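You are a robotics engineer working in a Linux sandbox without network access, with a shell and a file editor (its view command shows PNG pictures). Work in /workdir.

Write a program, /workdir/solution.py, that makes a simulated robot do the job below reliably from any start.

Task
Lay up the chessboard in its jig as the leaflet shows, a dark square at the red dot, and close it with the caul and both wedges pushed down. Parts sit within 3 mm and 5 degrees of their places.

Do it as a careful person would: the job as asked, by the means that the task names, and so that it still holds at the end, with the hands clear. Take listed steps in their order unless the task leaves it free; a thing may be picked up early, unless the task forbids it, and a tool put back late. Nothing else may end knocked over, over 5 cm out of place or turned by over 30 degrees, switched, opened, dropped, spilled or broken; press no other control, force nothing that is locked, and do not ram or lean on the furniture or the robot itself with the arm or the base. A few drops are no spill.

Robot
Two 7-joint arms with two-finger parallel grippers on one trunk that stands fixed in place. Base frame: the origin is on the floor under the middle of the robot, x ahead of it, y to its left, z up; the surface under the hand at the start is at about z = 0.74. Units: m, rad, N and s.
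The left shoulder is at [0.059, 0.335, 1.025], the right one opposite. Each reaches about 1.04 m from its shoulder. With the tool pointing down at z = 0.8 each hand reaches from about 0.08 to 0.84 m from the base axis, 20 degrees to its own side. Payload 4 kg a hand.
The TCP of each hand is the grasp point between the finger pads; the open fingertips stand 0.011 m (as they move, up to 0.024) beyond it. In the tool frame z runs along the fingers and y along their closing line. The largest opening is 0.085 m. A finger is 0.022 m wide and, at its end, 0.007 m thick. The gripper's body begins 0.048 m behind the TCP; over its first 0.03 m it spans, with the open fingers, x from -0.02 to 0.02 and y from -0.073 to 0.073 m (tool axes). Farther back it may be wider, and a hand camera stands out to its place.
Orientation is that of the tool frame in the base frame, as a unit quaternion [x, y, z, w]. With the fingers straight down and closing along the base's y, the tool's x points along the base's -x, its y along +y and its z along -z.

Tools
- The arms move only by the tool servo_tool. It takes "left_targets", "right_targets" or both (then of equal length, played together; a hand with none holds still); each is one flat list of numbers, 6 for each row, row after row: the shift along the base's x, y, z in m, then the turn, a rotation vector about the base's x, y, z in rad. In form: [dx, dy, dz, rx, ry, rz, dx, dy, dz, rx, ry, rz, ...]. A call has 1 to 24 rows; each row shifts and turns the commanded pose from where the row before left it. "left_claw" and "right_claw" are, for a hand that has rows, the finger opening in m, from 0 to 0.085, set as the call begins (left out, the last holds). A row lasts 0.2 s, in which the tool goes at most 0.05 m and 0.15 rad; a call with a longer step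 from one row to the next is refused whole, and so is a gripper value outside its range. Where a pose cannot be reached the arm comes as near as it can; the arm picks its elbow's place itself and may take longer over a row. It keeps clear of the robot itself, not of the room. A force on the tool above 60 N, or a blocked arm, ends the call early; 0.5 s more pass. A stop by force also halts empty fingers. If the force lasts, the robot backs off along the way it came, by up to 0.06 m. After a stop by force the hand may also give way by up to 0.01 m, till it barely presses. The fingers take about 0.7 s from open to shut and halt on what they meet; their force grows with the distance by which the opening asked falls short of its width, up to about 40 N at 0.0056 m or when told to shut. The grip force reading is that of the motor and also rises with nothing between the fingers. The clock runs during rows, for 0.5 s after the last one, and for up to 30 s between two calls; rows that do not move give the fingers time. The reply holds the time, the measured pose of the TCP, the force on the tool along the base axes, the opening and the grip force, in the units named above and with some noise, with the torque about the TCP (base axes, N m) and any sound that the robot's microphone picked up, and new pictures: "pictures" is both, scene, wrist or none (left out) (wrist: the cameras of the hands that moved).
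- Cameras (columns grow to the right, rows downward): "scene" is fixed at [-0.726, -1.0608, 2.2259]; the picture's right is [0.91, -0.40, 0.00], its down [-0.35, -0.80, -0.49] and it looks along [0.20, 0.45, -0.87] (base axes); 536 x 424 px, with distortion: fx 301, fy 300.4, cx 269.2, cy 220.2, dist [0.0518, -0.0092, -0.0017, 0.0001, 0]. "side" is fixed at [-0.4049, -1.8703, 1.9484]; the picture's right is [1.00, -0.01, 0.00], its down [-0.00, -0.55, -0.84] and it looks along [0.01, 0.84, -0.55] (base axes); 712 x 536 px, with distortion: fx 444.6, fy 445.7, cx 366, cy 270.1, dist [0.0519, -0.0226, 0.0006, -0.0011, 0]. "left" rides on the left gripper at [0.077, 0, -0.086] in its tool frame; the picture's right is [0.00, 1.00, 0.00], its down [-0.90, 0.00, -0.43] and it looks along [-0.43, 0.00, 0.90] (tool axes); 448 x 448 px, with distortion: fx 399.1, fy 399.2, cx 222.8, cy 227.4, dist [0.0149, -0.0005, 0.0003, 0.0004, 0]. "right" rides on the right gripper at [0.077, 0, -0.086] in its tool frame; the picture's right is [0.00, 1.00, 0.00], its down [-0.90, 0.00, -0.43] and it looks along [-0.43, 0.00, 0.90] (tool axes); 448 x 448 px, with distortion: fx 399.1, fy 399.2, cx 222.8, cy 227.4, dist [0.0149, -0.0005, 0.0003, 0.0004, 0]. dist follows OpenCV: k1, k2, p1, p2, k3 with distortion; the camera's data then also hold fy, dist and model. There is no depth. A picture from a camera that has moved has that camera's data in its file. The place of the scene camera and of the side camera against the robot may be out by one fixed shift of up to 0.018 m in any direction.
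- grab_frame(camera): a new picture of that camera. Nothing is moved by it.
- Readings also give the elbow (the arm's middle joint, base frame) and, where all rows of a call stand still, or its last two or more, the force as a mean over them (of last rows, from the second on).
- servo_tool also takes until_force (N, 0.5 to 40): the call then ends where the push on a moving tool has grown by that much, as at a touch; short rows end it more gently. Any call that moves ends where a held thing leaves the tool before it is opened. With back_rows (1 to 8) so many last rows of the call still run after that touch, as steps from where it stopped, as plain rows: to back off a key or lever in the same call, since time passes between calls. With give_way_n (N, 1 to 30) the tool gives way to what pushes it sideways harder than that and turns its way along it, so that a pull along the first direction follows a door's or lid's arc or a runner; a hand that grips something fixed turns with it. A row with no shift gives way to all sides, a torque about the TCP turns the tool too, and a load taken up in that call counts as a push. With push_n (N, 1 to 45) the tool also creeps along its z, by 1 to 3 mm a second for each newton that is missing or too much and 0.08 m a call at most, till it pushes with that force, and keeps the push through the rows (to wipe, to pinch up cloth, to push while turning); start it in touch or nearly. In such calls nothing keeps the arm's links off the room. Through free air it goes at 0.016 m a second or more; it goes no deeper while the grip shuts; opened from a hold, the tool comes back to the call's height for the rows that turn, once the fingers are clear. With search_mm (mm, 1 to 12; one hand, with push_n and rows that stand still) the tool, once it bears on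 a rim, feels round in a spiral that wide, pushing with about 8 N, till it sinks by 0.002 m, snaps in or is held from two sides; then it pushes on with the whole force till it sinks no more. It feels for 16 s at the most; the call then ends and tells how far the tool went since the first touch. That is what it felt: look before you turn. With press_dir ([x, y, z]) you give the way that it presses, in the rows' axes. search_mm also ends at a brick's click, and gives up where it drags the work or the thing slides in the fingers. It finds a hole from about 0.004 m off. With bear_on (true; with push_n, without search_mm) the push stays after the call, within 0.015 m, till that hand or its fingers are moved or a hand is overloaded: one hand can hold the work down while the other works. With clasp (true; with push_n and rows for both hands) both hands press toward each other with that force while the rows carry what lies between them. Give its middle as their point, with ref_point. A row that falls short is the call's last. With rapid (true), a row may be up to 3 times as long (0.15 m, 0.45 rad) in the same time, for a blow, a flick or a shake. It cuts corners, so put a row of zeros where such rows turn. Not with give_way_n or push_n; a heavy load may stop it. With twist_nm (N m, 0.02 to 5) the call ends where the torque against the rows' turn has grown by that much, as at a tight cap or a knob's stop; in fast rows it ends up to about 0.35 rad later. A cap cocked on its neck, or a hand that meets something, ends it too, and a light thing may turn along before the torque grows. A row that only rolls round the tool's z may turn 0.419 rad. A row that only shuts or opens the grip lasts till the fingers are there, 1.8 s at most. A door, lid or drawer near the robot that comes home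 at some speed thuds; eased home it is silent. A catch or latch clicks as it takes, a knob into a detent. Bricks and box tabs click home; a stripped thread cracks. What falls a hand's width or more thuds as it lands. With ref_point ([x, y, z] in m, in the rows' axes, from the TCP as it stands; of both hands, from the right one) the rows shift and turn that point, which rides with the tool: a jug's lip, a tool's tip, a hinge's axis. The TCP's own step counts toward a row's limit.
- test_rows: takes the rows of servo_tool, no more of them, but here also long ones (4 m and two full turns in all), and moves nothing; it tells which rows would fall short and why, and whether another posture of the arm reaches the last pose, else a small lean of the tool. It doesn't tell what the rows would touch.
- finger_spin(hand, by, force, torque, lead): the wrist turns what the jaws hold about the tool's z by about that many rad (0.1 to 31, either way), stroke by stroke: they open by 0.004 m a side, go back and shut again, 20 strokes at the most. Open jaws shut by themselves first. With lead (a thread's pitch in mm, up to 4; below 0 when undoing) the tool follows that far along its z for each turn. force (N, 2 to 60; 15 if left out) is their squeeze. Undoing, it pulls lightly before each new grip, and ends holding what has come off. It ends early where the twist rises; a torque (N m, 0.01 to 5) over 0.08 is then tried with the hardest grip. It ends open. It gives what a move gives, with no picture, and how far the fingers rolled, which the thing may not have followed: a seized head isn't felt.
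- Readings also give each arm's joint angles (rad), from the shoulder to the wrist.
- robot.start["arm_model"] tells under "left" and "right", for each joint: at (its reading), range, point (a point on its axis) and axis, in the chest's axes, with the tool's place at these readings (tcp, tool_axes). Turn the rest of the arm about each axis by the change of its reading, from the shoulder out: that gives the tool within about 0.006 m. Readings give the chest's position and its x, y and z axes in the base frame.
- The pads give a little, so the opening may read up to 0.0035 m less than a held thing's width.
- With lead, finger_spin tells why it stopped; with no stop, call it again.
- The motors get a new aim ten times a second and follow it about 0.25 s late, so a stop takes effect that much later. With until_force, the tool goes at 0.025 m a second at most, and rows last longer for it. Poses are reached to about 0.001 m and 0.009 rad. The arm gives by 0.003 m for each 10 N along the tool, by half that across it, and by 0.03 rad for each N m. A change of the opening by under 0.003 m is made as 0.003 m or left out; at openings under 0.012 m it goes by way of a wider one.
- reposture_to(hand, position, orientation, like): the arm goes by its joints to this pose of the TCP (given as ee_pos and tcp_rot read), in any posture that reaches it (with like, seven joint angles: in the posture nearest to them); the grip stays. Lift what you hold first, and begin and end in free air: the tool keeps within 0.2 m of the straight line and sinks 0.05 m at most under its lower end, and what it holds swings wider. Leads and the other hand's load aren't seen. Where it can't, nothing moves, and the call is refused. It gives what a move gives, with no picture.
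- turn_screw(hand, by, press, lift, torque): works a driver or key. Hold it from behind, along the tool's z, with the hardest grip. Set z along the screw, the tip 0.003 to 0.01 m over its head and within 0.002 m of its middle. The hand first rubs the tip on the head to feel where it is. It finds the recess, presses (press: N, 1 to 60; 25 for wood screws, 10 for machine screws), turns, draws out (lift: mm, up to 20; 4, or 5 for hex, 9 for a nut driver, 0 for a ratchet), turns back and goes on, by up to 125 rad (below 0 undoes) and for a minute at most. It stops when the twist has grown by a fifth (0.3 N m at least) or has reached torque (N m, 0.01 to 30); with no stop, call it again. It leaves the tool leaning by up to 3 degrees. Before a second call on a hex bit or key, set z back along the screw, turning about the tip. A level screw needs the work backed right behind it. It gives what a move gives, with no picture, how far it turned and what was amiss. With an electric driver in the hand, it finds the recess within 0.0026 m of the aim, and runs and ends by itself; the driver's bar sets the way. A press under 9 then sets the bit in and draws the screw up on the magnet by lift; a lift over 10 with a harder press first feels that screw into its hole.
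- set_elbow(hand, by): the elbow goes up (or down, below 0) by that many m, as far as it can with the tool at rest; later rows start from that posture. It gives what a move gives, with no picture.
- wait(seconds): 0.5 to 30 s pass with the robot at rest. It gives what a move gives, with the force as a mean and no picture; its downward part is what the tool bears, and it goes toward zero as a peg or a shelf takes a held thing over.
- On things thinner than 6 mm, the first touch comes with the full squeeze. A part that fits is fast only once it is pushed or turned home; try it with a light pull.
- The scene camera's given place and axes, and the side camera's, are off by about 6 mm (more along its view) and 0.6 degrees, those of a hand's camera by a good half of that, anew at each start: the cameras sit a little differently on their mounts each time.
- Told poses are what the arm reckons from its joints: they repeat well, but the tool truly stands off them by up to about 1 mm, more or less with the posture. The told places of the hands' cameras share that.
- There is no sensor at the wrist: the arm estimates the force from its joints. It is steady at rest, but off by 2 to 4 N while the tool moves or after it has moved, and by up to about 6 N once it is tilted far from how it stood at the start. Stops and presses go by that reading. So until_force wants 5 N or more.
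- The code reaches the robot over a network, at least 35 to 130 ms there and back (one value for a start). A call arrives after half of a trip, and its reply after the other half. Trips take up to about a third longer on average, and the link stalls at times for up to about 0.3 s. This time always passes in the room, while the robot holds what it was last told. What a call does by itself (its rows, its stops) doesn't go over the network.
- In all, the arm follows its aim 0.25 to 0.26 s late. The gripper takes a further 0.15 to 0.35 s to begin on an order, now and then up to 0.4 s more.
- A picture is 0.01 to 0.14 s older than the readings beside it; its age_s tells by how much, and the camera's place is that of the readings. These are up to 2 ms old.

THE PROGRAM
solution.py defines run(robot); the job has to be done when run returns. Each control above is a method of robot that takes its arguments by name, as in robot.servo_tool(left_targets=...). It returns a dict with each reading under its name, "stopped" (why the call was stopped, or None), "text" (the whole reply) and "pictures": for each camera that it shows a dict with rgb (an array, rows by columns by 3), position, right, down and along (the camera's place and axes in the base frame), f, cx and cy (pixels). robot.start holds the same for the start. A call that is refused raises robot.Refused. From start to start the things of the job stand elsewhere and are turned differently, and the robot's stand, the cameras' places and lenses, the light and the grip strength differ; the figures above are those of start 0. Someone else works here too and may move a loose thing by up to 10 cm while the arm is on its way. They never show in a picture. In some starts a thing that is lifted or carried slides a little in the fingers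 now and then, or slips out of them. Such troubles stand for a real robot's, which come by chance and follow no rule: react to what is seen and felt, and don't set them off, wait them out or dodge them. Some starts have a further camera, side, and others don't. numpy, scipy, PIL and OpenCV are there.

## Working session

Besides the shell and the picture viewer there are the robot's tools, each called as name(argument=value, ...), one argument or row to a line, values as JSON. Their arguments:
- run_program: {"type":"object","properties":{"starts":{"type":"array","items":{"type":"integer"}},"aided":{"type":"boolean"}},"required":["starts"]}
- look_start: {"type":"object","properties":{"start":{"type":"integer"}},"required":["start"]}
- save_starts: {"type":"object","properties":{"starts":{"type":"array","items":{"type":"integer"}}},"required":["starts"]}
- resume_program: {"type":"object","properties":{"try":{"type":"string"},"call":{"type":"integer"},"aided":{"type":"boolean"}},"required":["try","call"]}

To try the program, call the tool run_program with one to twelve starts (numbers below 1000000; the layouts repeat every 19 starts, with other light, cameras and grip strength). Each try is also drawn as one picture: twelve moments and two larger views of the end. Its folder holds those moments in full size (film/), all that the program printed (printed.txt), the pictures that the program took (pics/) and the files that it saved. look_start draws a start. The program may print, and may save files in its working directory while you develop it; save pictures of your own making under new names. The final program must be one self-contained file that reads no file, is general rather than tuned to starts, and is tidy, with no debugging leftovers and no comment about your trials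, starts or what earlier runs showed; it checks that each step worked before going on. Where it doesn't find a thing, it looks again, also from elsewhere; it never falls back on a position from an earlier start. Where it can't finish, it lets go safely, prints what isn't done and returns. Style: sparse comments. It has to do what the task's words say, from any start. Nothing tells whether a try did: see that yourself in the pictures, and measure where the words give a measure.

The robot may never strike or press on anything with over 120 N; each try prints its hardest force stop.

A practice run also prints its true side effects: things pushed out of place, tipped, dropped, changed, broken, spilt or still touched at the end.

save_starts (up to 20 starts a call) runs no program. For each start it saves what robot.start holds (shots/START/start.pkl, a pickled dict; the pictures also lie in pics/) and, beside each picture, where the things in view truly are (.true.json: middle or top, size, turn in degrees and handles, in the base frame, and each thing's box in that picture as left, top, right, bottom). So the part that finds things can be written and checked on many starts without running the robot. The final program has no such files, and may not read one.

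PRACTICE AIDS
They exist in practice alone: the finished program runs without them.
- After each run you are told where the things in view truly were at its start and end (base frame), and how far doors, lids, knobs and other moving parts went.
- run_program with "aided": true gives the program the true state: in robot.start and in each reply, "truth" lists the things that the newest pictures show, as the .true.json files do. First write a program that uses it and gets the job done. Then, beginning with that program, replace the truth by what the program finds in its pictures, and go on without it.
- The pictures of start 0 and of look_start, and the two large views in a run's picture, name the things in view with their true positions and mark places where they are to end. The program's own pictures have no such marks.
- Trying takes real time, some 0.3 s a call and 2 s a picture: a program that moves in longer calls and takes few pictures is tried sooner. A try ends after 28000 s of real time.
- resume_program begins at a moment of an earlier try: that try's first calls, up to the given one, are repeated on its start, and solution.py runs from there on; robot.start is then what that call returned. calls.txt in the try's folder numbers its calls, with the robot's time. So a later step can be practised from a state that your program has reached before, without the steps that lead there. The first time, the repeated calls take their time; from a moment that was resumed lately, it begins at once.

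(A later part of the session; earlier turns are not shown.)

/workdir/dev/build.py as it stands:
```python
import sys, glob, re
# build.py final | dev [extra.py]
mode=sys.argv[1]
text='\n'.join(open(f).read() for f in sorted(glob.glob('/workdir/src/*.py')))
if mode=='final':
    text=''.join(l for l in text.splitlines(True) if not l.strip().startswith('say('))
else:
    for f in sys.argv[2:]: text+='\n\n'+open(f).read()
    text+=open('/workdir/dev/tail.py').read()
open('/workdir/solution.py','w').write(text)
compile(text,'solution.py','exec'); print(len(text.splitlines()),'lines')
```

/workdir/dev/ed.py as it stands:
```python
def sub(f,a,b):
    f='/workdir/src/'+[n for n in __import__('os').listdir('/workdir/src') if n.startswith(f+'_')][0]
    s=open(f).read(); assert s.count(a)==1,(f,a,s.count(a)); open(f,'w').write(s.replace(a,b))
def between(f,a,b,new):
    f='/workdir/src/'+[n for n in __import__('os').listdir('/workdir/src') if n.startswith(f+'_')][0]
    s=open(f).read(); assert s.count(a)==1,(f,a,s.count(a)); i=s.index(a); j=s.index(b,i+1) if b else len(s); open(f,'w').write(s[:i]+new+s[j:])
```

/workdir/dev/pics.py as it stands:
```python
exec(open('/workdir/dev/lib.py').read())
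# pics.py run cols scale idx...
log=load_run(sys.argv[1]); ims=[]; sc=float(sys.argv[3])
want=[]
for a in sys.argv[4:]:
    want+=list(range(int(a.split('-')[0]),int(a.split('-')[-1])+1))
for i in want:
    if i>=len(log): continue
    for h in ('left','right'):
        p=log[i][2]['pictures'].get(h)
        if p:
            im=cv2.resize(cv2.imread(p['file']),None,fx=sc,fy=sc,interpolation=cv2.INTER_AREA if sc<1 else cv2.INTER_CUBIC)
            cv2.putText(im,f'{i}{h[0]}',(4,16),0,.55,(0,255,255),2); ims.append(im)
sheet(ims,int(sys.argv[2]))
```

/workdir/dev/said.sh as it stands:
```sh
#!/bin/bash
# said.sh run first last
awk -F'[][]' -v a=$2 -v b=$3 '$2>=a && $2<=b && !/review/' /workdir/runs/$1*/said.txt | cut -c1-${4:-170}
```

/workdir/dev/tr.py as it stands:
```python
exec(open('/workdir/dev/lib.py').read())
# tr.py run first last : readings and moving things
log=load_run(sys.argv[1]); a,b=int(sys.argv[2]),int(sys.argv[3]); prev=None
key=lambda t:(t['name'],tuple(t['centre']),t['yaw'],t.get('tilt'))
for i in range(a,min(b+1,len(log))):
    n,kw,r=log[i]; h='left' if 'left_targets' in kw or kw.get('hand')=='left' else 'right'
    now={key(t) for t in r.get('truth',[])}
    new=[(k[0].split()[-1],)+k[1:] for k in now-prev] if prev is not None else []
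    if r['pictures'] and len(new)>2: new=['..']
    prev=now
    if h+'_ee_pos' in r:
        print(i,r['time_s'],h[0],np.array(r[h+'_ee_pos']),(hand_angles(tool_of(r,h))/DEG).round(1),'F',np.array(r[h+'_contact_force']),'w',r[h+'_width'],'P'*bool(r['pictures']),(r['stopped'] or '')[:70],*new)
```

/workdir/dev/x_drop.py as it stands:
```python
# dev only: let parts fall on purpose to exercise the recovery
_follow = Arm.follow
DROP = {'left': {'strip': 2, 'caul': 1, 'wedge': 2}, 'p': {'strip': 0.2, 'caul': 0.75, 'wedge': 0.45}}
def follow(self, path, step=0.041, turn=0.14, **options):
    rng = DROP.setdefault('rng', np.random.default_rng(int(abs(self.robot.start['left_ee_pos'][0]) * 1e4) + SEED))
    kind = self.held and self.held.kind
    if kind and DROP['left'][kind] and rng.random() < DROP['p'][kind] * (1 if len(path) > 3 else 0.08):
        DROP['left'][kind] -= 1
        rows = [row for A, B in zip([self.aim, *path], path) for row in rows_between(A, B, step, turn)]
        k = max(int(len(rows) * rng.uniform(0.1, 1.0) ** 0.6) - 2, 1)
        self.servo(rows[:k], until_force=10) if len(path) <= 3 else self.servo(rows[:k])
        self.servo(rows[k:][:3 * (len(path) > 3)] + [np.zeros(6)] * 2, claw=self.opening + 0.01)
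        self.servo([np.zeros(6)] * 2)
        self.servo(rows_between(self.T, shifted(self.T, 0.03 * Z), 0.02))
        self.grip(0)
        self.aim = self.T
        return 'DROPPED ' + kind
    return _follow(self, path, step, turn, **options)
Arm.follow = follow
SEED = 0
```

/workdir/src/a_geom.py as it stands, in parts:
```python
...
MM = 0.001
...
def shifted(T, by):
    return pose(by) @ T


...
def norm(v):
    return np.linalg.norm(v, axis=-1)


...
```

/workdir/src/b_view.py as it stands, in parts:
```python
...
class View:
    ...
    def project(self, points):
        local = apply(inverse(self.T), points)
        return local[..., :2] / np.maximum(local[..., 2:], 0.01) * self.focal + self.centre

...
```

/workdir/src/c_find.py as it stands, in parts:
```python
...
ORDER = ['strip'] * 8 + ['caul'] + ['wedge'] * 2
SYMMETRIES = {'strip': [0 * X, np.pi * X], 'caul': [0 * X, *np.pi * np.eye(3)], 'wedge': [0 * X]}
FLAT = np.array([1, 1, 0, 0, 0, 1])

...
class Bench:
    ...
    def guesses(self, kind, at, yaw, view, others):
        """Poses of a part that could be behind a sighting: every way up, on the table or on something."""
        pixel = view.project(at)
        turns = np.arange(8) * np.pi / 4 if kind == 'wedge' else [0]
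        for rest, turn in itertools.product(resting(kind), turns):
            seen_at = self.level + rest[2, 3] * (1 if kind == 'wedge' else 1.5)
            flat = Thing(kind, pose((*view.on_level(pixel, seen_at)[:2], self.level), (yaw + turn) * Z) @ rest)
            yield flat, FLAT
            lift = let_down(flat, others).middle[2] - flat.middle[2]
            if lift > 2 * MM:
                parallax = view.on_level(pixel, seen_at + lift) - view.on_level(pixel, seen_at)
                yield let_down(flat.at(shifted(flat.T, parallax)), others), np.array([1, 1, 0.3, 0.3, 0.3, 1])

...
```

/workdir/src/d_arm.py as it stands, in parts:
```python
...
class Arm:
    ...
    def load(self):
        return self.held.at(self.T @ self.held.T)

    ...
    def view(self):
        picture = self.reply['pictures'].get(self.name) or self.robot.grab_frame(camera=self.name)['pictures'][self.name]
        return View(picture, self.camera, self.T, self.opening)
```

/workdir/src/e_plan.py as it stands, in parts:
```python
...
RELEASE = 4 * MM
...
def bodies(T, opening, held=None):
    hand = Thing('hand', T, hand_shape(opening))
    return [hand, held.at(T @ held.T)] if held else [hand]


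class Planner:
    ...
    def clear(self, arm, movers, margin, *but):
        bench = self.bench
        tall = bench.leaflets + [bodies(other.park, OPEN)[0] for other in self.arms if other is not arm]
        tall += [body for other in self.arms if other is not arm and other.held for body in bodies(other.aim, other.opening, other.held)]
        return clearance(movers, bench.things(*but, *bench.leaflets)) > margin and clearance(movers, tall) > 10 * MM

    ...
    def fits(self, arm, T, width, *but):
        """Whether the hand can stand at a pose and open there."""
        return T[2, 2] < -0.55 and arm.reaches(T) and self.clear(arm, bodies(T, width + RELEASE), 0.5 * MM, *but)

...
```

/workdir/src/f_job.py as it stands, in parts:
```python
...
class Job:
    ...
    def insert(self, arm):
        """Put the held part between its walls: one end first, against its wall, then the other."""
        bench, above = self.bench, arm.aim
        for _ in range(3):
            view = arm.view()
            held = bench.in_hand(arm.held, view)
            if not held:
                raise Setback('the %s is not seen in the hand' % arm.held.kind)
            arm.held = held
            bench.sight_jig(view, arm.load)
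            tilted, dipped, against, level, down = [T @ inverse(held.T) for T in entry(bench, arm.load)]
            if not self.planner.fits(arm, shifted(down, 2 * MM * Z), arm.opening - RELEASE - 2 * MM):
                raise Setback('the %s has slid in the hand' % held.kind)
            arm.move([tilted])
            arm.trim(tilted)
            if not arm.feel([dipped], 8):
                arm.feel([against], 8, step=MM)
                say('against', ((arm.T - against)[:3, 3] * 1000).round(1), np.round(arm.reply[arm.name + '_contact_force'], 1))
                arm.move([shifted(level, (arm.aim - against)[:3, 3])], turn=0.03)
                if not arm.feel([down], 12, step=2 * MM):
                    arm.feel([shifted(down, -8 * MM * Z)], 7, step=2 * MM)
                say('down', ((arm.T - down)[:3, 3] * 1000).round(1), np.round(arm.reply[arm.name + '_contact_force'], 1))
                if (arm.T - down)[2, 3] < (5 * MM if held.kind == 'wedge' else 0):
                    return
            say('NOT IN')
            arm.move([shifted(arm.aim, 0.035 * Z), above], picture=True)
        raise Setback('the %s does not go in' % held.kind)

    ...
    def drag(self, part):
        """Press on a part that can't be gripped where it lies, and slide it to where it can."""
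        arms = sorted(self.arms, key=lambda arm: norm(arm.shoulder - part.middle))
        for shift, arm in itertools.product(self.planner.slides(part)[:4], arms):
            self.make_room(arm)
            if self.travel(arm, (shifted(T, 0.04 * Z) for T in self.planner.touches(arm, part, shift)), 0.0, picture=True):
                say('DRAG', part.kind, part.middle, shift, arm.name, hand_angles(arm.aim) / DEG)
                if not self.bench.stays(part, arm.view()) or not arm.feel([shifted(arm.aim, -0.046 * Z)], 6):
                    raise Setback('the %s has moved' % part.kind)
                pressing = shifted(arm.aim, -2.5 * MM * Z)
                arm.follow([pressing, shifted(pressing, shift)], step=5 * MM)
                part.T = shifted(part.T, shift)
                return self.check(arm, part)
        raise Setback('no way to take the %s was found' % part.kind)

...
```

run_program(
  starts=[7,9,11,12,13,14],
  aided=true,
)

```text
start 7: the program ran to its end; ended at 914 s after 402 calls; force stops 0; side effects: none; picture: runs/019_start7/film.png
truly, at the start (base frame, m): checkered strip middle [0.668, 0.105, 0.749], turned 91.0 degrees; checkered strip middle [0.63, 0.153, 0.749], turned -93.0 degrees; checkered strip middle [0.685, 0.236, 0.749], turned 92.0 degrees; checkered strip middle [0.75, 0.415, 0.749], turned -94.0 degrees; checkered strip middle [0.512, -0.291, 0.749], turned 82.0 degrees; checkered strip middle [0.76, -0.378, 0.749], turned -94.0 degrees; checkered strip middle [0.571, -0.595, 0.749], turned -81.0 degrees; checkered strip middle [0.66, -0.492, 0.749], turned -79.0 degrees; red caul middle [0.377, 0.244, 0.755], turned -95.0 degrees; cherry wedge middle [0.512, -0.393, 0.761], turned -75.0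 degrees; cherry wedge middle [0.678, -0.315, 0.761], turned 97.0 degrees
truly, at the end (base frame, m): checkered strip middle [0.605, -0.142, 0.761], turned 90.0 degrees; checkered strip middle [0.604, -0.118, 0.761], turned -90.0 degrees; checkered strip middle [0.604, -0.07, 0.761], turned -90.0 degrees; checkered strip middle [0.605, -0.046, 0.761], turned 90.0 degrees; checkered strip middle [0.605, 0.002, 0.761], turned 90.0 degrees; checkered strip middle [0.605, -0.022, 0.761], turned -90.0 degrees; checkered strip middle [0.606, 0.026, 0.761], turned -90.0 degrees; checkered strip middle [0.605, -0.094, 0.761], turned 90.0 degrees; red caul middle [0.604, -0.163, 0.767], turned -90.0 degrees; cherry wedge middle [0.657, -0.182, 0.773], turned -90.0 degrees; cherry wedge middle [0.552, -0.181, 0.773], turned -90.0 degrees; pointed oak bar middle [0.545, 0.499, 0.749], turned 1.0 degrees; pointed oak bar middle [0.545, 0.546, 0.749], turned 5.0 degrees; pointed oak bar middle [0.545, 0.593, 0.749], turned -2.0 degrees; pointed oak bar middle [0.66, 0.499, 0.749], turned 3.0 degrees; pointed oak bar middle [0.545, 0.64, 0.749], turned 5.0 degrees
[62] SETBACK DROPPED strip
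[141] SETBACK DROPPED strip
[273] SETBACK stopped in row 5 (left hand): the held thing left the tool; the commanded po
[361] SETBACK DROPPED wedge
cpu 96 s, calls 403

start 9: the program ran to its end; ended at 1567 s after 663 calls; force stops 0; side effects: none; picture: runs/019_start9/film.png
truly, at the start (base frame, m): checkered strip middle [0.632, 0.095, 0.749], turned -86.0 degrees; checkered strip middle [0.631, 0.152, 0.749], turned 96.0 degrees; checkered strip middle [0.608, 0.221, 0.749], turned 80.0 degrees; checkered strip middle [0.647, 0.314, 0.749], turned -88.0 degrees; checkered strip middle [0.7, -0.281, 0.749], turned 91.0 degrees; checkered strip middle [0.617, -0.332, 0.749], turned 94.0 degrees; checkered strip middle [0.45, -0.436, 0.749], turned 63.0 degrees; checkered strip middle [0.874, -0.46, 0.749], turned 21.0 degrees; red caul middle [0.72, 0.39, 0.755], turned 82.0 degrees; cherry wedge middle [0.545, -0.598, 0.761], turned 1.0 degrees; cherry wedge middle [0.663, -0.541, 0.761], turned 79.0 degrees
truly, at the end (base frame, m): checkered strip middle [0.655, -0.118, 0.761], turned 90.0 degrees; checkered strip middle [0.654, -0.07, 0.761], turned -90.0 degrees; checkered strip middle [0.655, -0.022, 0.761], turned -90.0 degrees; checkered strip middle [0.655, -0.094, 0.761], turned 90.0 degrees; checkered strip middle [0.655, 0.002, 0.761], turned 90.0 degrees; checkered strip middle [0.655, 0.026, 0.761], turned -90.0 degrees; checkered strip middle [0.655, -0.046, 0.761], turned 90.0 degrees; checkered strip middle [0.655, -0.142, 0.761], turned 90.0 degrees; red caul middle [0.654, -0.162, 0.767], turned 90.0 degrees; cherry wedge middle [0.706, -0.181, 0.773], turned -89.0 degrees; cherry wedge middle [0.603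, -0.181, 0.773], turned -90.0 degrees; pointed oak bar middle [0.595, 0.499, 0.749], turned 1.0 degrees; pointed oak bar middle [0.595, 0.546, 0.749], turned 5.0 degrees; pointed oak bar middle [0.595, 0.593, 0.749], turned -2.0 degrees; pointed oak bar middle [0.595, 0.64, 0.749], turned 5.0 degrees; pointed oak bar middle [0.71, 0.499, 0.749], turned 3.0 degrees
[62] SETBACK DROPPED strip
[135] SETBACK stopped in row 8 (right hand): the held thing left the tool; the commanded p
[234] SETBACK the strip has slid in the hand
[252] SETBACK the strip has slid in the hand
[274] SETBACK DROPPED strip
[295] STAGING strip [ 0.596  -0.0048  0.7816] 0 False [0.45  0.    0.825]
[326] SETBACK stopped in row 6 (left hand): the held thing left the tool; the commanded po
[340] SETBACK the strip has slid in the hand
[358] SETBACK the strip has slid in the hand
[391] SETBACK the strip has slid in the hand
[406] SETBACK the strip has slid in the hand
[446] DRAG strip [ 0.8742 -0.4582  0.749 ] [-0.1124 -0.0421  0.    ] right [-0. 22.  0.]
[447] SETBACK the strip has moved
[453] DRAG strip [ 0.8742 -0.4582  0.749 ] [-0.1092  0.0497  0.    ] right [ 0. 22.  0.]
[454] SETBACK the strip has moved
[460] DRAG strip [ 0.8742 -0.4582  0.749 ] [-0.1092  0.0497  0.    ] right [ 0. 22.  0.]
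[461] SETBACK the strip has moved
[480] DRAG strip [ 0.8751 -0.4587  0.749 ] [-0.1092  0.0497  0.    ] right [180. -22.   0.
[481] SETBACK the strip has moved
[487] DRAG strip [ 0.8751 -0.4587  0.749 ] [-0.1124 -0.0421  0.    ] right [180. -22.   0.
[532] SETBACK DROPPED caul
[569] SETBACK DROPPED wedge
[600] SETBACK DROPPED wedge
cpu 203 s, calls 664

start 11: the program ran to its end; ended at 924 s after 425 calls; force stops 0; side effects: none; picture: runs/019_start11/film.png
truly, at the start (base frame, m): checkered strip middle [0.685, 0.109, 0.749], turned 83.0 degrees; checkered strip middle [0.596, 0.173, 0.749], turned -88.0 degrees; checkered strip middle [0.612, 0.262, 0.749], turned 74.0 degrees; checkered strip middle [0.389, 0.007, 0.749], turned -149.0 degrees; checkered strip middle [0.577, -0.253, 0.749], turned 86.0 degrees; checkered strip middle [0.592, -0.307, 0.749], turned -95.0 degrees; checkered strip middle [0.605, -0.366, 0.749], turned 86.0 degrees; checkered strip middle [0.663, -0.522, 0.749], turned -171.0 degrees; red caul middle [0.422, 0.346, 0.755], turned -178.0 degrees; cherry wedge middle [0.382, -0.507, 0.761], turned -94.0 degrees; cherry wedge middle [0.571, -0.567, 0.761], turned -23.0 degrees; pointed oak bar middle [0.545, 0.499, 0.749], turned 1.0 degrees; pointed oak bar middle [0.66, 0.499, 0.749], turned 3.0 degrees; leaflet middle [0.878, -0.171, 0.873], turned -84.0 degrees; pointed oak bar middle [0.545, 0.546, 0.749], turned 5.0 degrees
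truly, at the end (base frame, m): checkered strip middle [0.604, -0.142, 0.761], turned 90.0 degrees; checkered strip middle [0.605, -0.046, 0.761], turned 90.0 degrees; checkered strip middle [0.605, -0.094, 0.761], turned 90.0 degrees; checkered strip middle [0.604, -0.022, 0.761], turned -90.0 degrees; checkered strip middle [0.606, -0.118, 0.761], turned -90.0 degrees; checkered strip middle [0.605, 0.002, 0.761], turned 90.0 degrees; checkered strip middle [0.605, 0.026, 0.761], turned -90.0 degrees; checkered strip middle [0.606, -0.07, 0.761], turned -90.0 degrees; red caul middle [0.606, -0.162, 0.767], turned -90.0 degrees; cherry wedge middle [0.657, -0.181, 0.773], turned -90.0 degrees; cherry wedge middle [0.554, -0.181, 0.773], turned -90.0 degrees; pointed oak bar middle [0.545, 0.499, 0.749], turned 1.0 degrees; pointed oak bar middle [0.545, 0.546, 0.749], turned 5.0 degrees; pointed oak bar middle [0.545, 0.593, 0.749], turned -2.0 degrees; pointed oak bar middle [0.66, 0.499, 0.749], turned 3.0 degrees; pointed oak bar middle [0.545, 0.64, 0.749], turned 5.0 degrees
[197] SETBACK the strip has moved
[217] SETBACK DROPPED strip
[297] SETBACK DROPPED caul
[344] SETBACK DROPPED wedge
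[359] SETBACK DROPPED wedge
cpu 94 s, calls 426

start 12: the program ran to its end; ended at 1038 s after 452 calls; force stops 0; side effects: none; picture: runs/019_start12/film.png
truly, at the start (base frame, m): checkered strip middle [0.546, 0.064, 0.749], turned -89.0 degrees; checkered strip middle [0.571, 0.112, 0.749], turned -89.0 degrees; checkered strip middle [0.579, 0.158, 0.749], turned 90.0 degrees; checkered strip middle [0.559, 0.233, 0.749], turned -88.0 degrees; checkered strip middle [0.521, -0.336, 0.749], turned -88.0 degrees; checkered strip middle [0.753, -0.407, 0.749], turned -93.0 degrees; checkered strip middle [0.484, -0.623, 0.749], turned -78.0 degrees; checkered strip middle [0.585, -0.473, 0.749], turned -93.0 degrees; red caul middle [0.526, 0.294, 0.755], turned 81.0 degrees; cherry wedge middle [0.542, -0.416, 0.761], turned -67.0 degrees; cherry wedge middle [0.578, -0.528, 0.761], turned 29.0 degrees
truly, at the end (base frame, m): checkered strip middle [0.605, -0.072, 0.761], turned -90.0 degrees; checkered strip middle [0.605, -0.192, 0.761], turned 90.0 degrees; checkered strip middle [0.605, -0.168, 0.761], turned -90.0 degrees; checkered strip middle [0.605, -0.048, 0.761], turned 90.0 degrees; checkered strip middle [0.605, -0.024, 0.761], turned -90.0 degrees; checkered strip middle [0.605, -0.144, 0.761], turned 90.0 degrees; checkered strip middle [0.605, -0.096, 0.761], turned 90.0 degrees; checkered strip middle [0.605, -0.12, 0.761], turned -90.0 degrees; red caul middle [0.605, -0.212, 0.767], turned 90.0 degrees; cherry wedge middle [0.657, -0.231, 0.773], turned -90.0 degrees; cherry wedge middle [0.552, -0.231, 0.773], turned -90.0 degrees; pointed oak bar middle [0.545, 0.449, 0.749], turned 1.0 degrees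; pointed oak bar middle [0.545, 0.496, 0.749], turned 5.0 degrees; pointed oak bar middle [0.545, 0.543, 0.749], turned -2.0 degrees; pointed oak bar middle [0.545, 0.59, 0.749], turned 5.0 degrees; pointed oak bar middle [0.66, 0.449, 0.749], turned 3.0 degrees
[63] SETBACK DROPPED strip
[92] SETBACK DROPPED strip
[288] SETBACK DROPPED caul
[333] SETBACK DROPPED wedge
[351] SETBACK DROPPED wedge
[383] STAGING wedge [ 0.7087 -0.343   0.7466] 1 False [ 0.42   -0.3147  0.8079]
[400] STAGING wedge [ 0.4203 -0.3282  0.7462] 0 False [ 0.6    -0.3429  0.8203]
cpu 114 s, calls 453

start 13: the program ran to its end; ended at 1105 s after 480 calls; force stops 0; side effects: none; picture: runs/019_start13/film.png
truly, at the start (base frame, m): checkered strip middle [0.616, 0.168, 0.749], turned -95.0 degrees; checkered strip middle [0.574, 0.226, 0.749], turned 89.0 degrees; checkered strip middle [0.656, 0.27, 0.749], turned 90.0 degrees; checkered strip middle [0.729, 0.347, 0.749], turned 87.0 degrees; checkered strip middle [0.495, -0.034, 0.749], turned -7.0 degrees; checkered strip middle [0.605, -0.215, 0.749], turned 93.0 degrees; checkered strip middle [0.48, -0.307, 0.749], turned 74.0 degrees; checkered strip middle [0.603, -0.536, 0.749], turned 146.0 degrees; red caul middle [0.657, 0.452, 0.755], turned 69.0 degrees; cherry wedge middle [0.505, -0.415, 0.761], turned -77.0 degrees; cherry wedge middle [0.696, -0.312, 0.761], turned -177.0 degrees; pointed oak bar middle [0.595, 0.549, 0.749], turned 1.0 degrees; pointed oak bar middle [0.71, 0.549, 0.749], turned 3.0 degrees; pointed oak bar middle [0.595, 0.596, 0.749], turned 5.0 degrees; leaflet middle [0.909, 0.075, 0.873], turned -79.0 degrees
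truly, at the end (base frame, m): checkered strip middle [0.655, 0.052, 0.761], turned 90.0 degrees; checkered strip middle [0.654, -0.044, 0.761], turned 90.0 degrees; checkered strip middle [0.655, -0.068, 0.761], turned -90.0 degrees; checkered strip middle [0.655, -0.092, 0.761], turned 90.0 degrees; checkered strip middle [0.655, 0.076, 0.761], turned -90.0 degrees; checkered strip middle [0.655, -0.02, 0.761], turned -90.0 degrees; checkered strip middle [0.655, 0.028, 0.761], turned -90.0 degrees; checkered strip middle [0.655, 0.004, 0.761], turned 90.0 degrees; red caul middle [0.654, -0.112, 0.767], turned 90.0 degrees; cherry wedge middle [0.603, -0.131, 0.773], turned -90.0 degrees; cherry wedge middle [0.706, -0.131, 0.773], turned -90.0 degrees; pointed oak bar middle [0.595, 0.549, 0.749], turned 1.0 degrees; pointed oak bar middle [0.595, 0.596, 0.749], turned 5.0 degrees; pointed oak bar middle [0.595, 0.643, 0.749], turned -2.0 degrees; pointed oak bar middle [0.71, 0.549, 0.749], turned 3.0 degrees; pointed oak bar middle [0.595, 0.69, 0.749], turned 5.0 degrees
[73] SETBACK DROPPED strip
[94] SETBACK stopped in row 7 (right hand): the held thing left the tool; the commanded po
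[116] SETBACK DROPPED strip
[125] STAGING strip [ 0.6098 -0.0033  0.77  ] 0 False [0.45  0.    0.825]
[175] SETBACK the strip has moved
[294] STAGING strip [0.8072 0.3744 0.749 ] 0 True [0.54   0.2566 0.8087]
[357] SETBACK DROPPED caul
[407] SETBACK DROPPED wedge
[415] SETBACK a part is not where it seemed to be
[440] SETBACK DROPPED wedge
cpu 135 s, calls 481

start 14: the program ran to its end; ended at 889 s after 384 calls; force stops 0; side effects: none; picture: runs/019_start14/film.png
truly, at the start (base frame, m): checkered strip middle [0.607, 0.267, 0.749], turned -83.0 degrees; checkered strip middle [0.423, 0.168, 0.749], turned -25.0 degrees; checkered strip middle [0.624, 0.365, 0.749], turned -96.0 degrees; checkered strip middle [0.612, 0.428, 0.749], turned -85.0 degrees; checkered strip middle [0.399, -0.16, 0.749], turned 147.0 degrees; checkered strip middle [0.575, -0.157, 0.749], turned -99.0 degrees; checkered strip middle [0.686, -0.437, 0.749], turned -119.0 degrees; checkered strip middle [0.711, -0.246, 0.749], turned -85.0 degrees; red caul middle [0.59, 0.522, 0.755], turned -122.0 degrees; cherry wedge middle [0.464, -0.284, 0.761], turned 28.0 degrees; cherry wedge middle [0.715, -0.328, 0.761], turned -123.0 degrees; pointed oak bar middle [0.545, 0.649, 0.749], turned 1.0 degrees
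truly, at the end (base frame, m): checkered strip middle [0.605, 0.152, 0.761], turned 90.0 degrees; checkered strip middle [0.604, 0.176, 0.761], turned -90.0 degrees; checkered strip middle [0.605, 0.104, 0.761], turned 90.0 degrees; checkered strip middle [0.605, 0.128, 0.761], turned -90.0 degrees; checkered strip middle [0.606, 0.08, 0.761], turned -90.0 degrees; checkered strip middle [0.605, 0.032, 0.761], turned -90.0 degrees; checkered strip middle [0.605, 0.008, 0.761], turned 90.0 degrees; checkered strip middle [0.605, 0.056, 0.761], turned 90.0 degrees; red caul middle [0.604, -0.012, 0.767], turned 90.0 degrees; cherry wedge middle [0.658, -0.031, 0.773], turned -90.0 degrees; cherry wedge middle [0.553, -0.031, 0.773], turned -90.0 degrees; pointed oak bar middle [0.545, 0.649, 0.749], turned 1.0 degrees; pointed oak bar middle [0.545, 0.696, 0.749], turned 5.0 degrees; pointed oak bar middle [0.66, 0.649, 0.749], turned 3.0 degrees; pointed oak bar middle [0.545, 0.743, 0.749], turned -2.0 degrees
[79] SETBACK the strip has moved
[145] SETBACK DROPPED strip
[225] SETBACK DROPPED strip
[278] SETBACK DROPPED caul
[286] STAGING caul [0.5758 0.248  0.7607] 0 False [0.45  0.    0.825]
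cpu 85 s, calls 385
```

```bash
cd /workdir; ls runs/019_start9; dev/said.sh 019_start9 222 258; echo; dev/said.sh 019_start9 326 410; dev/said.sh 019_start9 440 492; python dev/tr.py 019_start9 446 448;  python dev/tr.py 019_start9 487 490
```

```text
calls.txt
film
film.png
log.pkl
pics
printed.txt
said.txt
solution.py
[222] poked True [ 0.  24.1  0.3] [-0.4 -3.4  0.6]
[225] lies [0.9 0.1 0.  0.4]
[226] confirmed strip [ 0.1  0.5 -0. ] by left [ 4. 11.  1.]
[228] stays 1.0 0.96 [-0.2  0.3 -0. ]
[234] in hand 0.95 0.97 [0.7 0.9 3.3] [ 0.2 -0.2  0.1]
[234] jig [ 0.   0.  -0.  -0.8] 0.87
[234] SETBACK the strip has slid in the hand
[238] in hand 0.94 0.97 [-0.   0.1  0.1] [-0. -0.  0.]
[243] stock 6 [('s', [875, -458, 749]), ('c', [721, 392, 755]), ('w', [663, -539, 761]), ('w', [545, -597, 761]), ('s', [570, 180, 750])]
[244] confirmed strip [-0.6  0.1 -0. ] by left [-0. 11.  0.]
[246] stays 0.94 0.95 [-0.2  0.2 -0. ]
[252] in hand 0.94 0.96 [-0.9  1.1  1.6] [ 0.2 -0.5 -0.2]
[252] jig [ 0.1  0.  -0.1 -0.5] 0.87
[252] SETBACK the strip has slid in the hand
[256] in hand 0.94 0.96 [-0.   0.1  0. ] [ 0.1 -0.  -0. ]

[326] SETBACK stopped in row 6 (left hand): the held thing left the tool; the commanded pose is now the measured one
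[331] stock 6 [('s', [874, -458, 749]), ('c', [722, 391, 755]), ('w', [663, -539, 761]), ('w', [545, -597, 761]), ('s', [576, 132, 749])]
[332] confirmed strip [ 0.2  0.5 -0. ] by left [-2. 11.  0.]
[334] stays 1.0 0.99 [ 0.  0. -0.]
[340] in hand 0.93 0.95 [-0.3  1.   0.9] [ 0.1 -0.5 -0. ]
[340] jig [ 0.1 -0.   0.1  0.2] 0.88
[340] SETBACK the strip has slid in the hand
[344] in hand 0.92 0.95 [ 0.   0.1 -0. ] [0. 0. 0.]
[349] stock 6 [('s', [874, -458, 749]), ('c', [722, 391, 755]), ('w', [663, -539, 761]), ('w', [545, -597, 761]), ('s', [571, 180, 749])]
[350] confirmed strip [ 0.3 -0.   0. ] by left [-0. 11.  1.]
[352] stays 1.0 0.96 [-0.2  0.1 -0. ]
[358] in hand 0.92 0.95 [-0.4  1.2  0.5] [ 0.2 -0.2  0.1]
[358] jig [ 0.1  0.1  0.  -0.3] 0.86
[358] SETBACK the strip has slid in the hand
[362] in hand 0.93 0.95 [-0.1  0.  -0. ] [ 0.  0. -0.]
[368] reposture left [-0.6  0.1 -0.2  1.7 -0.2  1.   0.5] [-0.7  0.1 -0.3  1.7 -0.1  1.   0.4]
[370] reposture right [-0.6  0.1 -0.2  1.7 -0.2  1.   0.5] [-0.6  0.1 -0.2  1.7 -0.1  1.   0.4]
[380] stock 6 [('s', [874, -458, 749]), ('s', [569, 179, 749]), ('c', [721, 391, 755]), ('w', [663, -539, 761]), ('w', [545, -597, 761])]
[383] confirmed strip [-0.4  0.5 -0. ] by left [-0. 11.  0.]
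[385] stays 1.0 0.98 [-0.2 -0.  -0. ]
[391] in hand 0.93 0.97 [1.1 1.  3.7] [ 0.1 -0.1  0.1]
[391] jig [-0.2 -0.2 -0.2  0.4] 0.87
[391] SETBACK the strip has slid in the hand
[395] in hand 0.93 0.97 [ 0.  -0.1  0. ] [-0.1  0.   0. ]
[400] stock 6 [('s', [874, -458, 749]), ('c', [721, 391, 755]), ('w', [663, -539, 761]), ('w', [545, -597, 761]), ('s', [569, 180, 748])]
[401] confirmed strip [0.1 0.1 0. ] by left [ 0. 11. -0.]
[403] stays 1.0 0.96 [0.1 0.1 0. ]
[406] in hand 0.91 0.94 [0.1 1.5 0.1] [-0.2 -0.3 -0.1]
[406] jig [-0.1  0.3  0.   0.4] 0.89
[406] SETBACK the strip has slid in the hand
[410] in hand 0.92 0.94 [-0.1 -0.   0. ] [-0.  0. -0.]
[442] lies [-0.2 -0.1 -0.   0.3]
[446] DRAG strip [ 0.8742 -0.4582  0.749 ] [-0.1124 -0.0421  0.    ] right [-0. 22.  0.]
[446] stays 0.99 0.94 [-0.3  0.1 -0. ]
[447] SETBACK the strip has moved
[452] stock 7 [('s', [874, -458, 749]), ('c', [721, 391, 755]), ('w', [663, -539, 761]), ('w', [545, -597, 761])]
[453] DRAG strip [ 0.8742 -0.4582  0.749 ] [-0.1092  0.0497  0.    ] right [ 0. 22.  0.]
[453] stays 0.99 0.94 [-0.1  0.1 -0. ]
[454] SETBACK the strip has moved
[459] stock 7 [('s', [874, -458, 749]), ('c', [721, 391, 755]), ('w', [663, -539, 761]), ('w', [545, -597, 761])]
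[460] DRAG strip [ 0.8742 -0.4582  0.749 ] [-0.1092  0.0497  0.    ] right [ 0. 22.  0.]
[460] stays 0.99 0.94 [ 0.  0. -0.]
[461] SETBACK the strip has moved
[467] reposture left [-0.6  0.1 -0.2  1.7 -0.2  1.   0.5] [-0.6  0.1 -0.2  1.7 -0.2  1.   0.5]
[469] reposture right [-0.6  0.1 -0.2  1.7 -0.2  1.   0.5] [-0.7  0.1 -0.3  1.7 -0.1  1.   0.4]
[479] stock 7 [('s', [875, -459, 749]), ('c', [721, 392, 755]), ('w', [663, -539, 761]), ('w', [545, -597, 761])]
[480] DRAG strip [ 0.8751 -0.4587  0.749 ] [-0.1092  0.0497  0.    ] right [180. -22.   0.]
[480] stays 0.93 0.91 [-0.5  0.2 -0. ]
[481] SETBACK the strip has moved
[486] stock 7 [('s', [875, -459, 749]), ('c', [721, 392, 755]), ('w', [663, -539, 761]), ('w', [545, -597, 761])]
[487] DRAG strip [ 0.8751 -0.4587  0.749 ] [-0.1124 -0.0421  0.    ] right [180. -22.   0.]
[487] stays 0.94 0.91 [-0.4  0.1 -0. ]
[492] lies [ 120.  -352.6  -11.8   50.6]
446 1015.1 r [ 0.8619 -0.4209  0.8262] [-0.1 21.9  0. ] F [ 1.3 -1.  -0.6] w 0.0 P 
447 1017.7 r [ 0.862  -0.4204  0.7835] [-0.1 22.1  0. ] F [-0.9  1.6  3.6] w 0.0  
448 1018.8 r [ 0.862  -0.4204  0.7835] [-0.1 22.1  0. ] F [-1.2  1.7  3.5] w 0.0  
487 1150.4 r [ 0.8628 -0.4236  0.8251] [179.9 -22.1  -0.1] F [-0.8  0.4 -1.7] w 0.0 P 
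488 1153.1 r [ 0.8629 -0.4231  0.7833] [179.7 -22.   -0.2] F [-1.8  1.2  3.2] w 0.0  stopped in row 3 (right hand): the force on the tool changed by as muc ('strip', (0.875, -0.46, 0.749), 21.0, 0)
489 1158.5 r [ 0.7611 -0.4617  0.7836] [179.9 -22.4  -0.1] F [0.3 1.8 2.5] w 0.0   ('strip', (0.787, -0.491, 0.749), 38.0, 0)
490 1159.7 r [ 0.7516 -0.465   0.7835] [179.9 -22.3  -0.1] F [0.5 0.1 2.6] w 0.0   ('strip', (0.778, -0.494, 0.749), 39.0, 0)
```

```bash
cd /workdir; cat > /tmp/e.py <<'EOF'
exec(open('/workdir/dev/ed.py').read())
sub('f',"""            if not self.planner.fits(arm, shifted(down, 2 * MM * Z), arm.opening - RELEASE - 2 * MM):""",
"""            if not self.planner.clear(arm, bodies(down, arm.opening), -MM):""")
sub('f',"-0.046 * Z)], 6)","-0.051 * Z)], 6)")
sub('f',"-2.5 * MM * Z)\n","-3.5 * MM * Z)\n")
EOF
python /tmp/e.py; dev/said.sh 019_start13 400 450; python dev/tr.py 019_start13 403 415 | cut -c1-200;  python dev/pics.py 019_start13 4 0.7 407-424
```

```text
[407] SETBACK DROPPED wedge
[412] stock 9 [('w', [505, -414, 761]), ('w', [706, -139, 791])]
[415] studied None
[415] SETBACK a part is not where it seemed to be
[420] stock 9 [('w', [505, -414, 761]), ('w', [706, -129, 773])]
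[423] poked True [ 0.8  0.5 -4.4] [-2.2  1.5  3.4]
[426] lies [-0.1  1.1 -0.   2.3]
[428] confirmed wedge [-0.1 -0.1 -0. ] by right [104.   0.  -0.]
[430] stays 1.0 0.91 [-0.1 -0.2 -0. ]
[440] SETBACK DROPPED wedge
[445] stock 10 [('w', [579, -182, 761])]
[446] confirmed wedge [-0.3  0.1 -0. ] by right [94. -0. -0.]
[448] stays 1.0 0.91 [ 0.1 -0.5 -0. ]
403 924.5 r [ 0.6978 -0.1354  0.8223] [ 90.    0.1 -11.4] F [-1.5  1.4 -1.5] w 0.03  
404 925.8 r [ 0.6978 -0.1354  0.8225] [ 90.    0.1 -11.4] F [-1.1  1.4 -1.6] w 0.0396   ('wedge', (0.706, -0.131, 0.773), -90.0, 0)
405 926.8 r [ 0.6978 -0.1354  0.8225] [ 90.    0.1 -11.4] F [-1.2  1.4 -1.8] w 0.0396  
406 927.7 r [ 0.6972 -0.1354  0.8529] [ 90.    0.1 -11.4] F [-1.4  1.3  0.2] w 0.0396  
407 929.9 r [ 0.6972 -0.1354  0.8526] [ 90.    0.1 -11.4] F [-0.8  1.   0. ] w 0.0  
408 930.9 r [ 0.6972 -0.1354  0.8526] [ 90.    0.1 -11.4] F [-0.8  1.1  0. ] w 0.0  
409 931.9 l [0.4811 0.4608 1.0891] [179.7 -22.3  -0.4] F [0.1 0.3 0.1] w 0.0848  
410 932.9 r [ 0.6972 -0.1354  0.8526] [ 90.    0.1 -11.4] F [-0.8  0.9  0. ] w 0.0  
411 933.9 r [ 0.6972 -0.1354  0.8526] [ 90.    0.1 -11.4] F [-0.9  1.1  0.2] w 0.0  
412 936.7 r [ 0.6972 -0.2     0.9512] [90.1 -0.  -0.2] F [-0.7  0.8 -0.6] w 0.0852 P 
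413 940.4 r [ 0.7068 -0.1569  0.9028] [90.   0.3  0. ] F [-0.7  0.  -0.3] w 0.0852 P 
414 945.1 r [ 0.7014 -0.1412  0.9046] [-155.5  -11.6   -0.1] F [-0.7  0.7 -0.1] w 0.0852 P 
415 950.2 r [ 0.6898 -0.1321  0.9026] [-24.7   0.3   0.3] F [ 0.   0.9 -0.2] w 0.0852 P 
```

View /workdir/view/a.png

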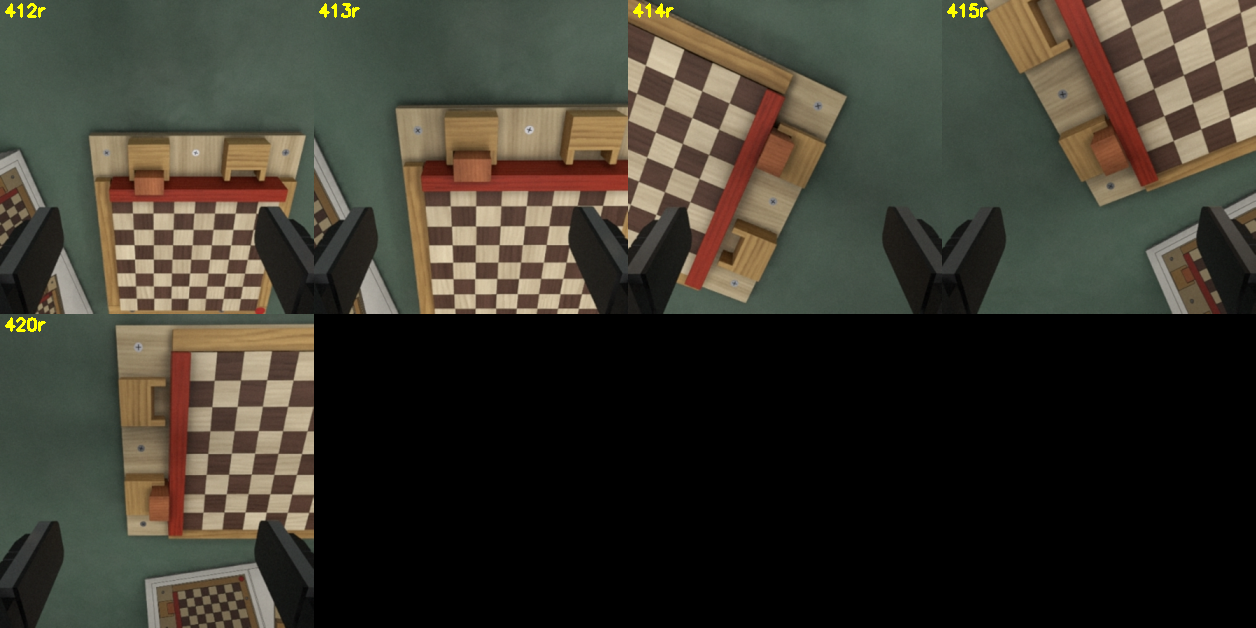

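```bash
cd /workdir; cat > /tmp/e.py <<'EOF'
exec(open('/workdir/dev/ed.py').read())
sub('c',"""every way up, on the table or on something.\"\"\"
        pixel = view.project(at)
""","""in a pocket, or every way up on the table or on something.\"\"\"
        for place in map(self.place, range(max(self.done, 9), len(ORDER))):
            if kind == 'wedge' and norm(place.middle - at) < 0.04:
                yield place, ANY_WAY
        pixel = view.project(at)
""")
sub('c',"others), np.array([1, 1, 0.3, 0.3, 0.3, 1])","others), ANY_WAY")
sub('c',"FLAT = np.array([1, 1, 0, 0, 0, 1])","FLAT, ANY_WAY = np.array([[1, 1, 0, 0, 0, 1], [1, 1, 0.3, 0.3, 0.3, 1]])")
EOF
python /tmp/e.py
cat > dev/ok.py <<'EOF'
import sys,glob,pickle,re,numpy as np
# verdict from the last truth in an aided log
for run in sorted(glob.glob('/workdir/runs/%s*'%sys.argv[1])):
    log=pickle.load(open(run+'/log.pkl','rb')); T=[t for t in log[-1][2].get('truth',[])]
    S=sorted([t for t in T if t['name']=='checkered strip'],key=lambda t:-t['centre'][1]); C=[t for t in T if t['name']=='red caul']; W=sorted([t for t in T if t['name']=='cherry wedge'],key=lambda t:t['centre'][0])
    if (len(S),len(C),len(W))!=(8,1,2): print(run[14:],'count',len(S),len(C),len(W)); continue
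    x=round((S[0]['centre'][0]-.005)/.05)*.05+.005; f=round((S[0]['centre'][1]+.012-.038)/.05)*.05+.038
    want=[(x,f-.012-.024*k,.761) for k in range(8)]+[(x,f-.2,.767),(x-.052,f-.2193,.773),(x+.052,f-.2193,.773)]
    e=np.array([t['centre'] for t in S+C+W])-want
    yaw=[(t['yaw']-w+180)%360-180 for t,w in zip(S+W,[-90,90]*4+[-90,-90])]+[abs(C[0]['yaw'])-90]
    said=open(run+'/said.txt').read()
    print(run[14:],'max mm',(np.abs(e).max(0)*1000).round(1),'yaw',max(map(abs,yaw)),'tilt',max(t.get('tilt',0) for t in S+C+W),'setbacks',said.count('SETBACK'),'OK' if np.linalg.norm(e,axis=1).max()<.003 and max(map(abs,yaw))<5 else 'BAD')
EOF
python dev/ok.py 019; python dev/build.py dev dev/x_drop.py
```

```text
019_start11 max mm [1.  0.3 0. ] yaw 0.0 tilt 0 setbacks 5 OK
019_start12 max mm [1.  0.3 0. ] yaw 0.0 tilt 0 setbacks 5 OK
019_start13 max mm [1.  0.3 0. ] yaw 0.0 tilt 0 setbacks 8 OK
019_start14 max mm [1.  0.3 0. ] yaw 0.0 tilt 0 setbacks 4 OK
019_start7 max mm [1. 1. 0.] yaw 0.0 tilt 0 setbacks 4 OK
019_start9 max mm [1.  0.3 0. ] yaw 180.0 tilt 180 setbacks 17 BAD
1631 lines
```

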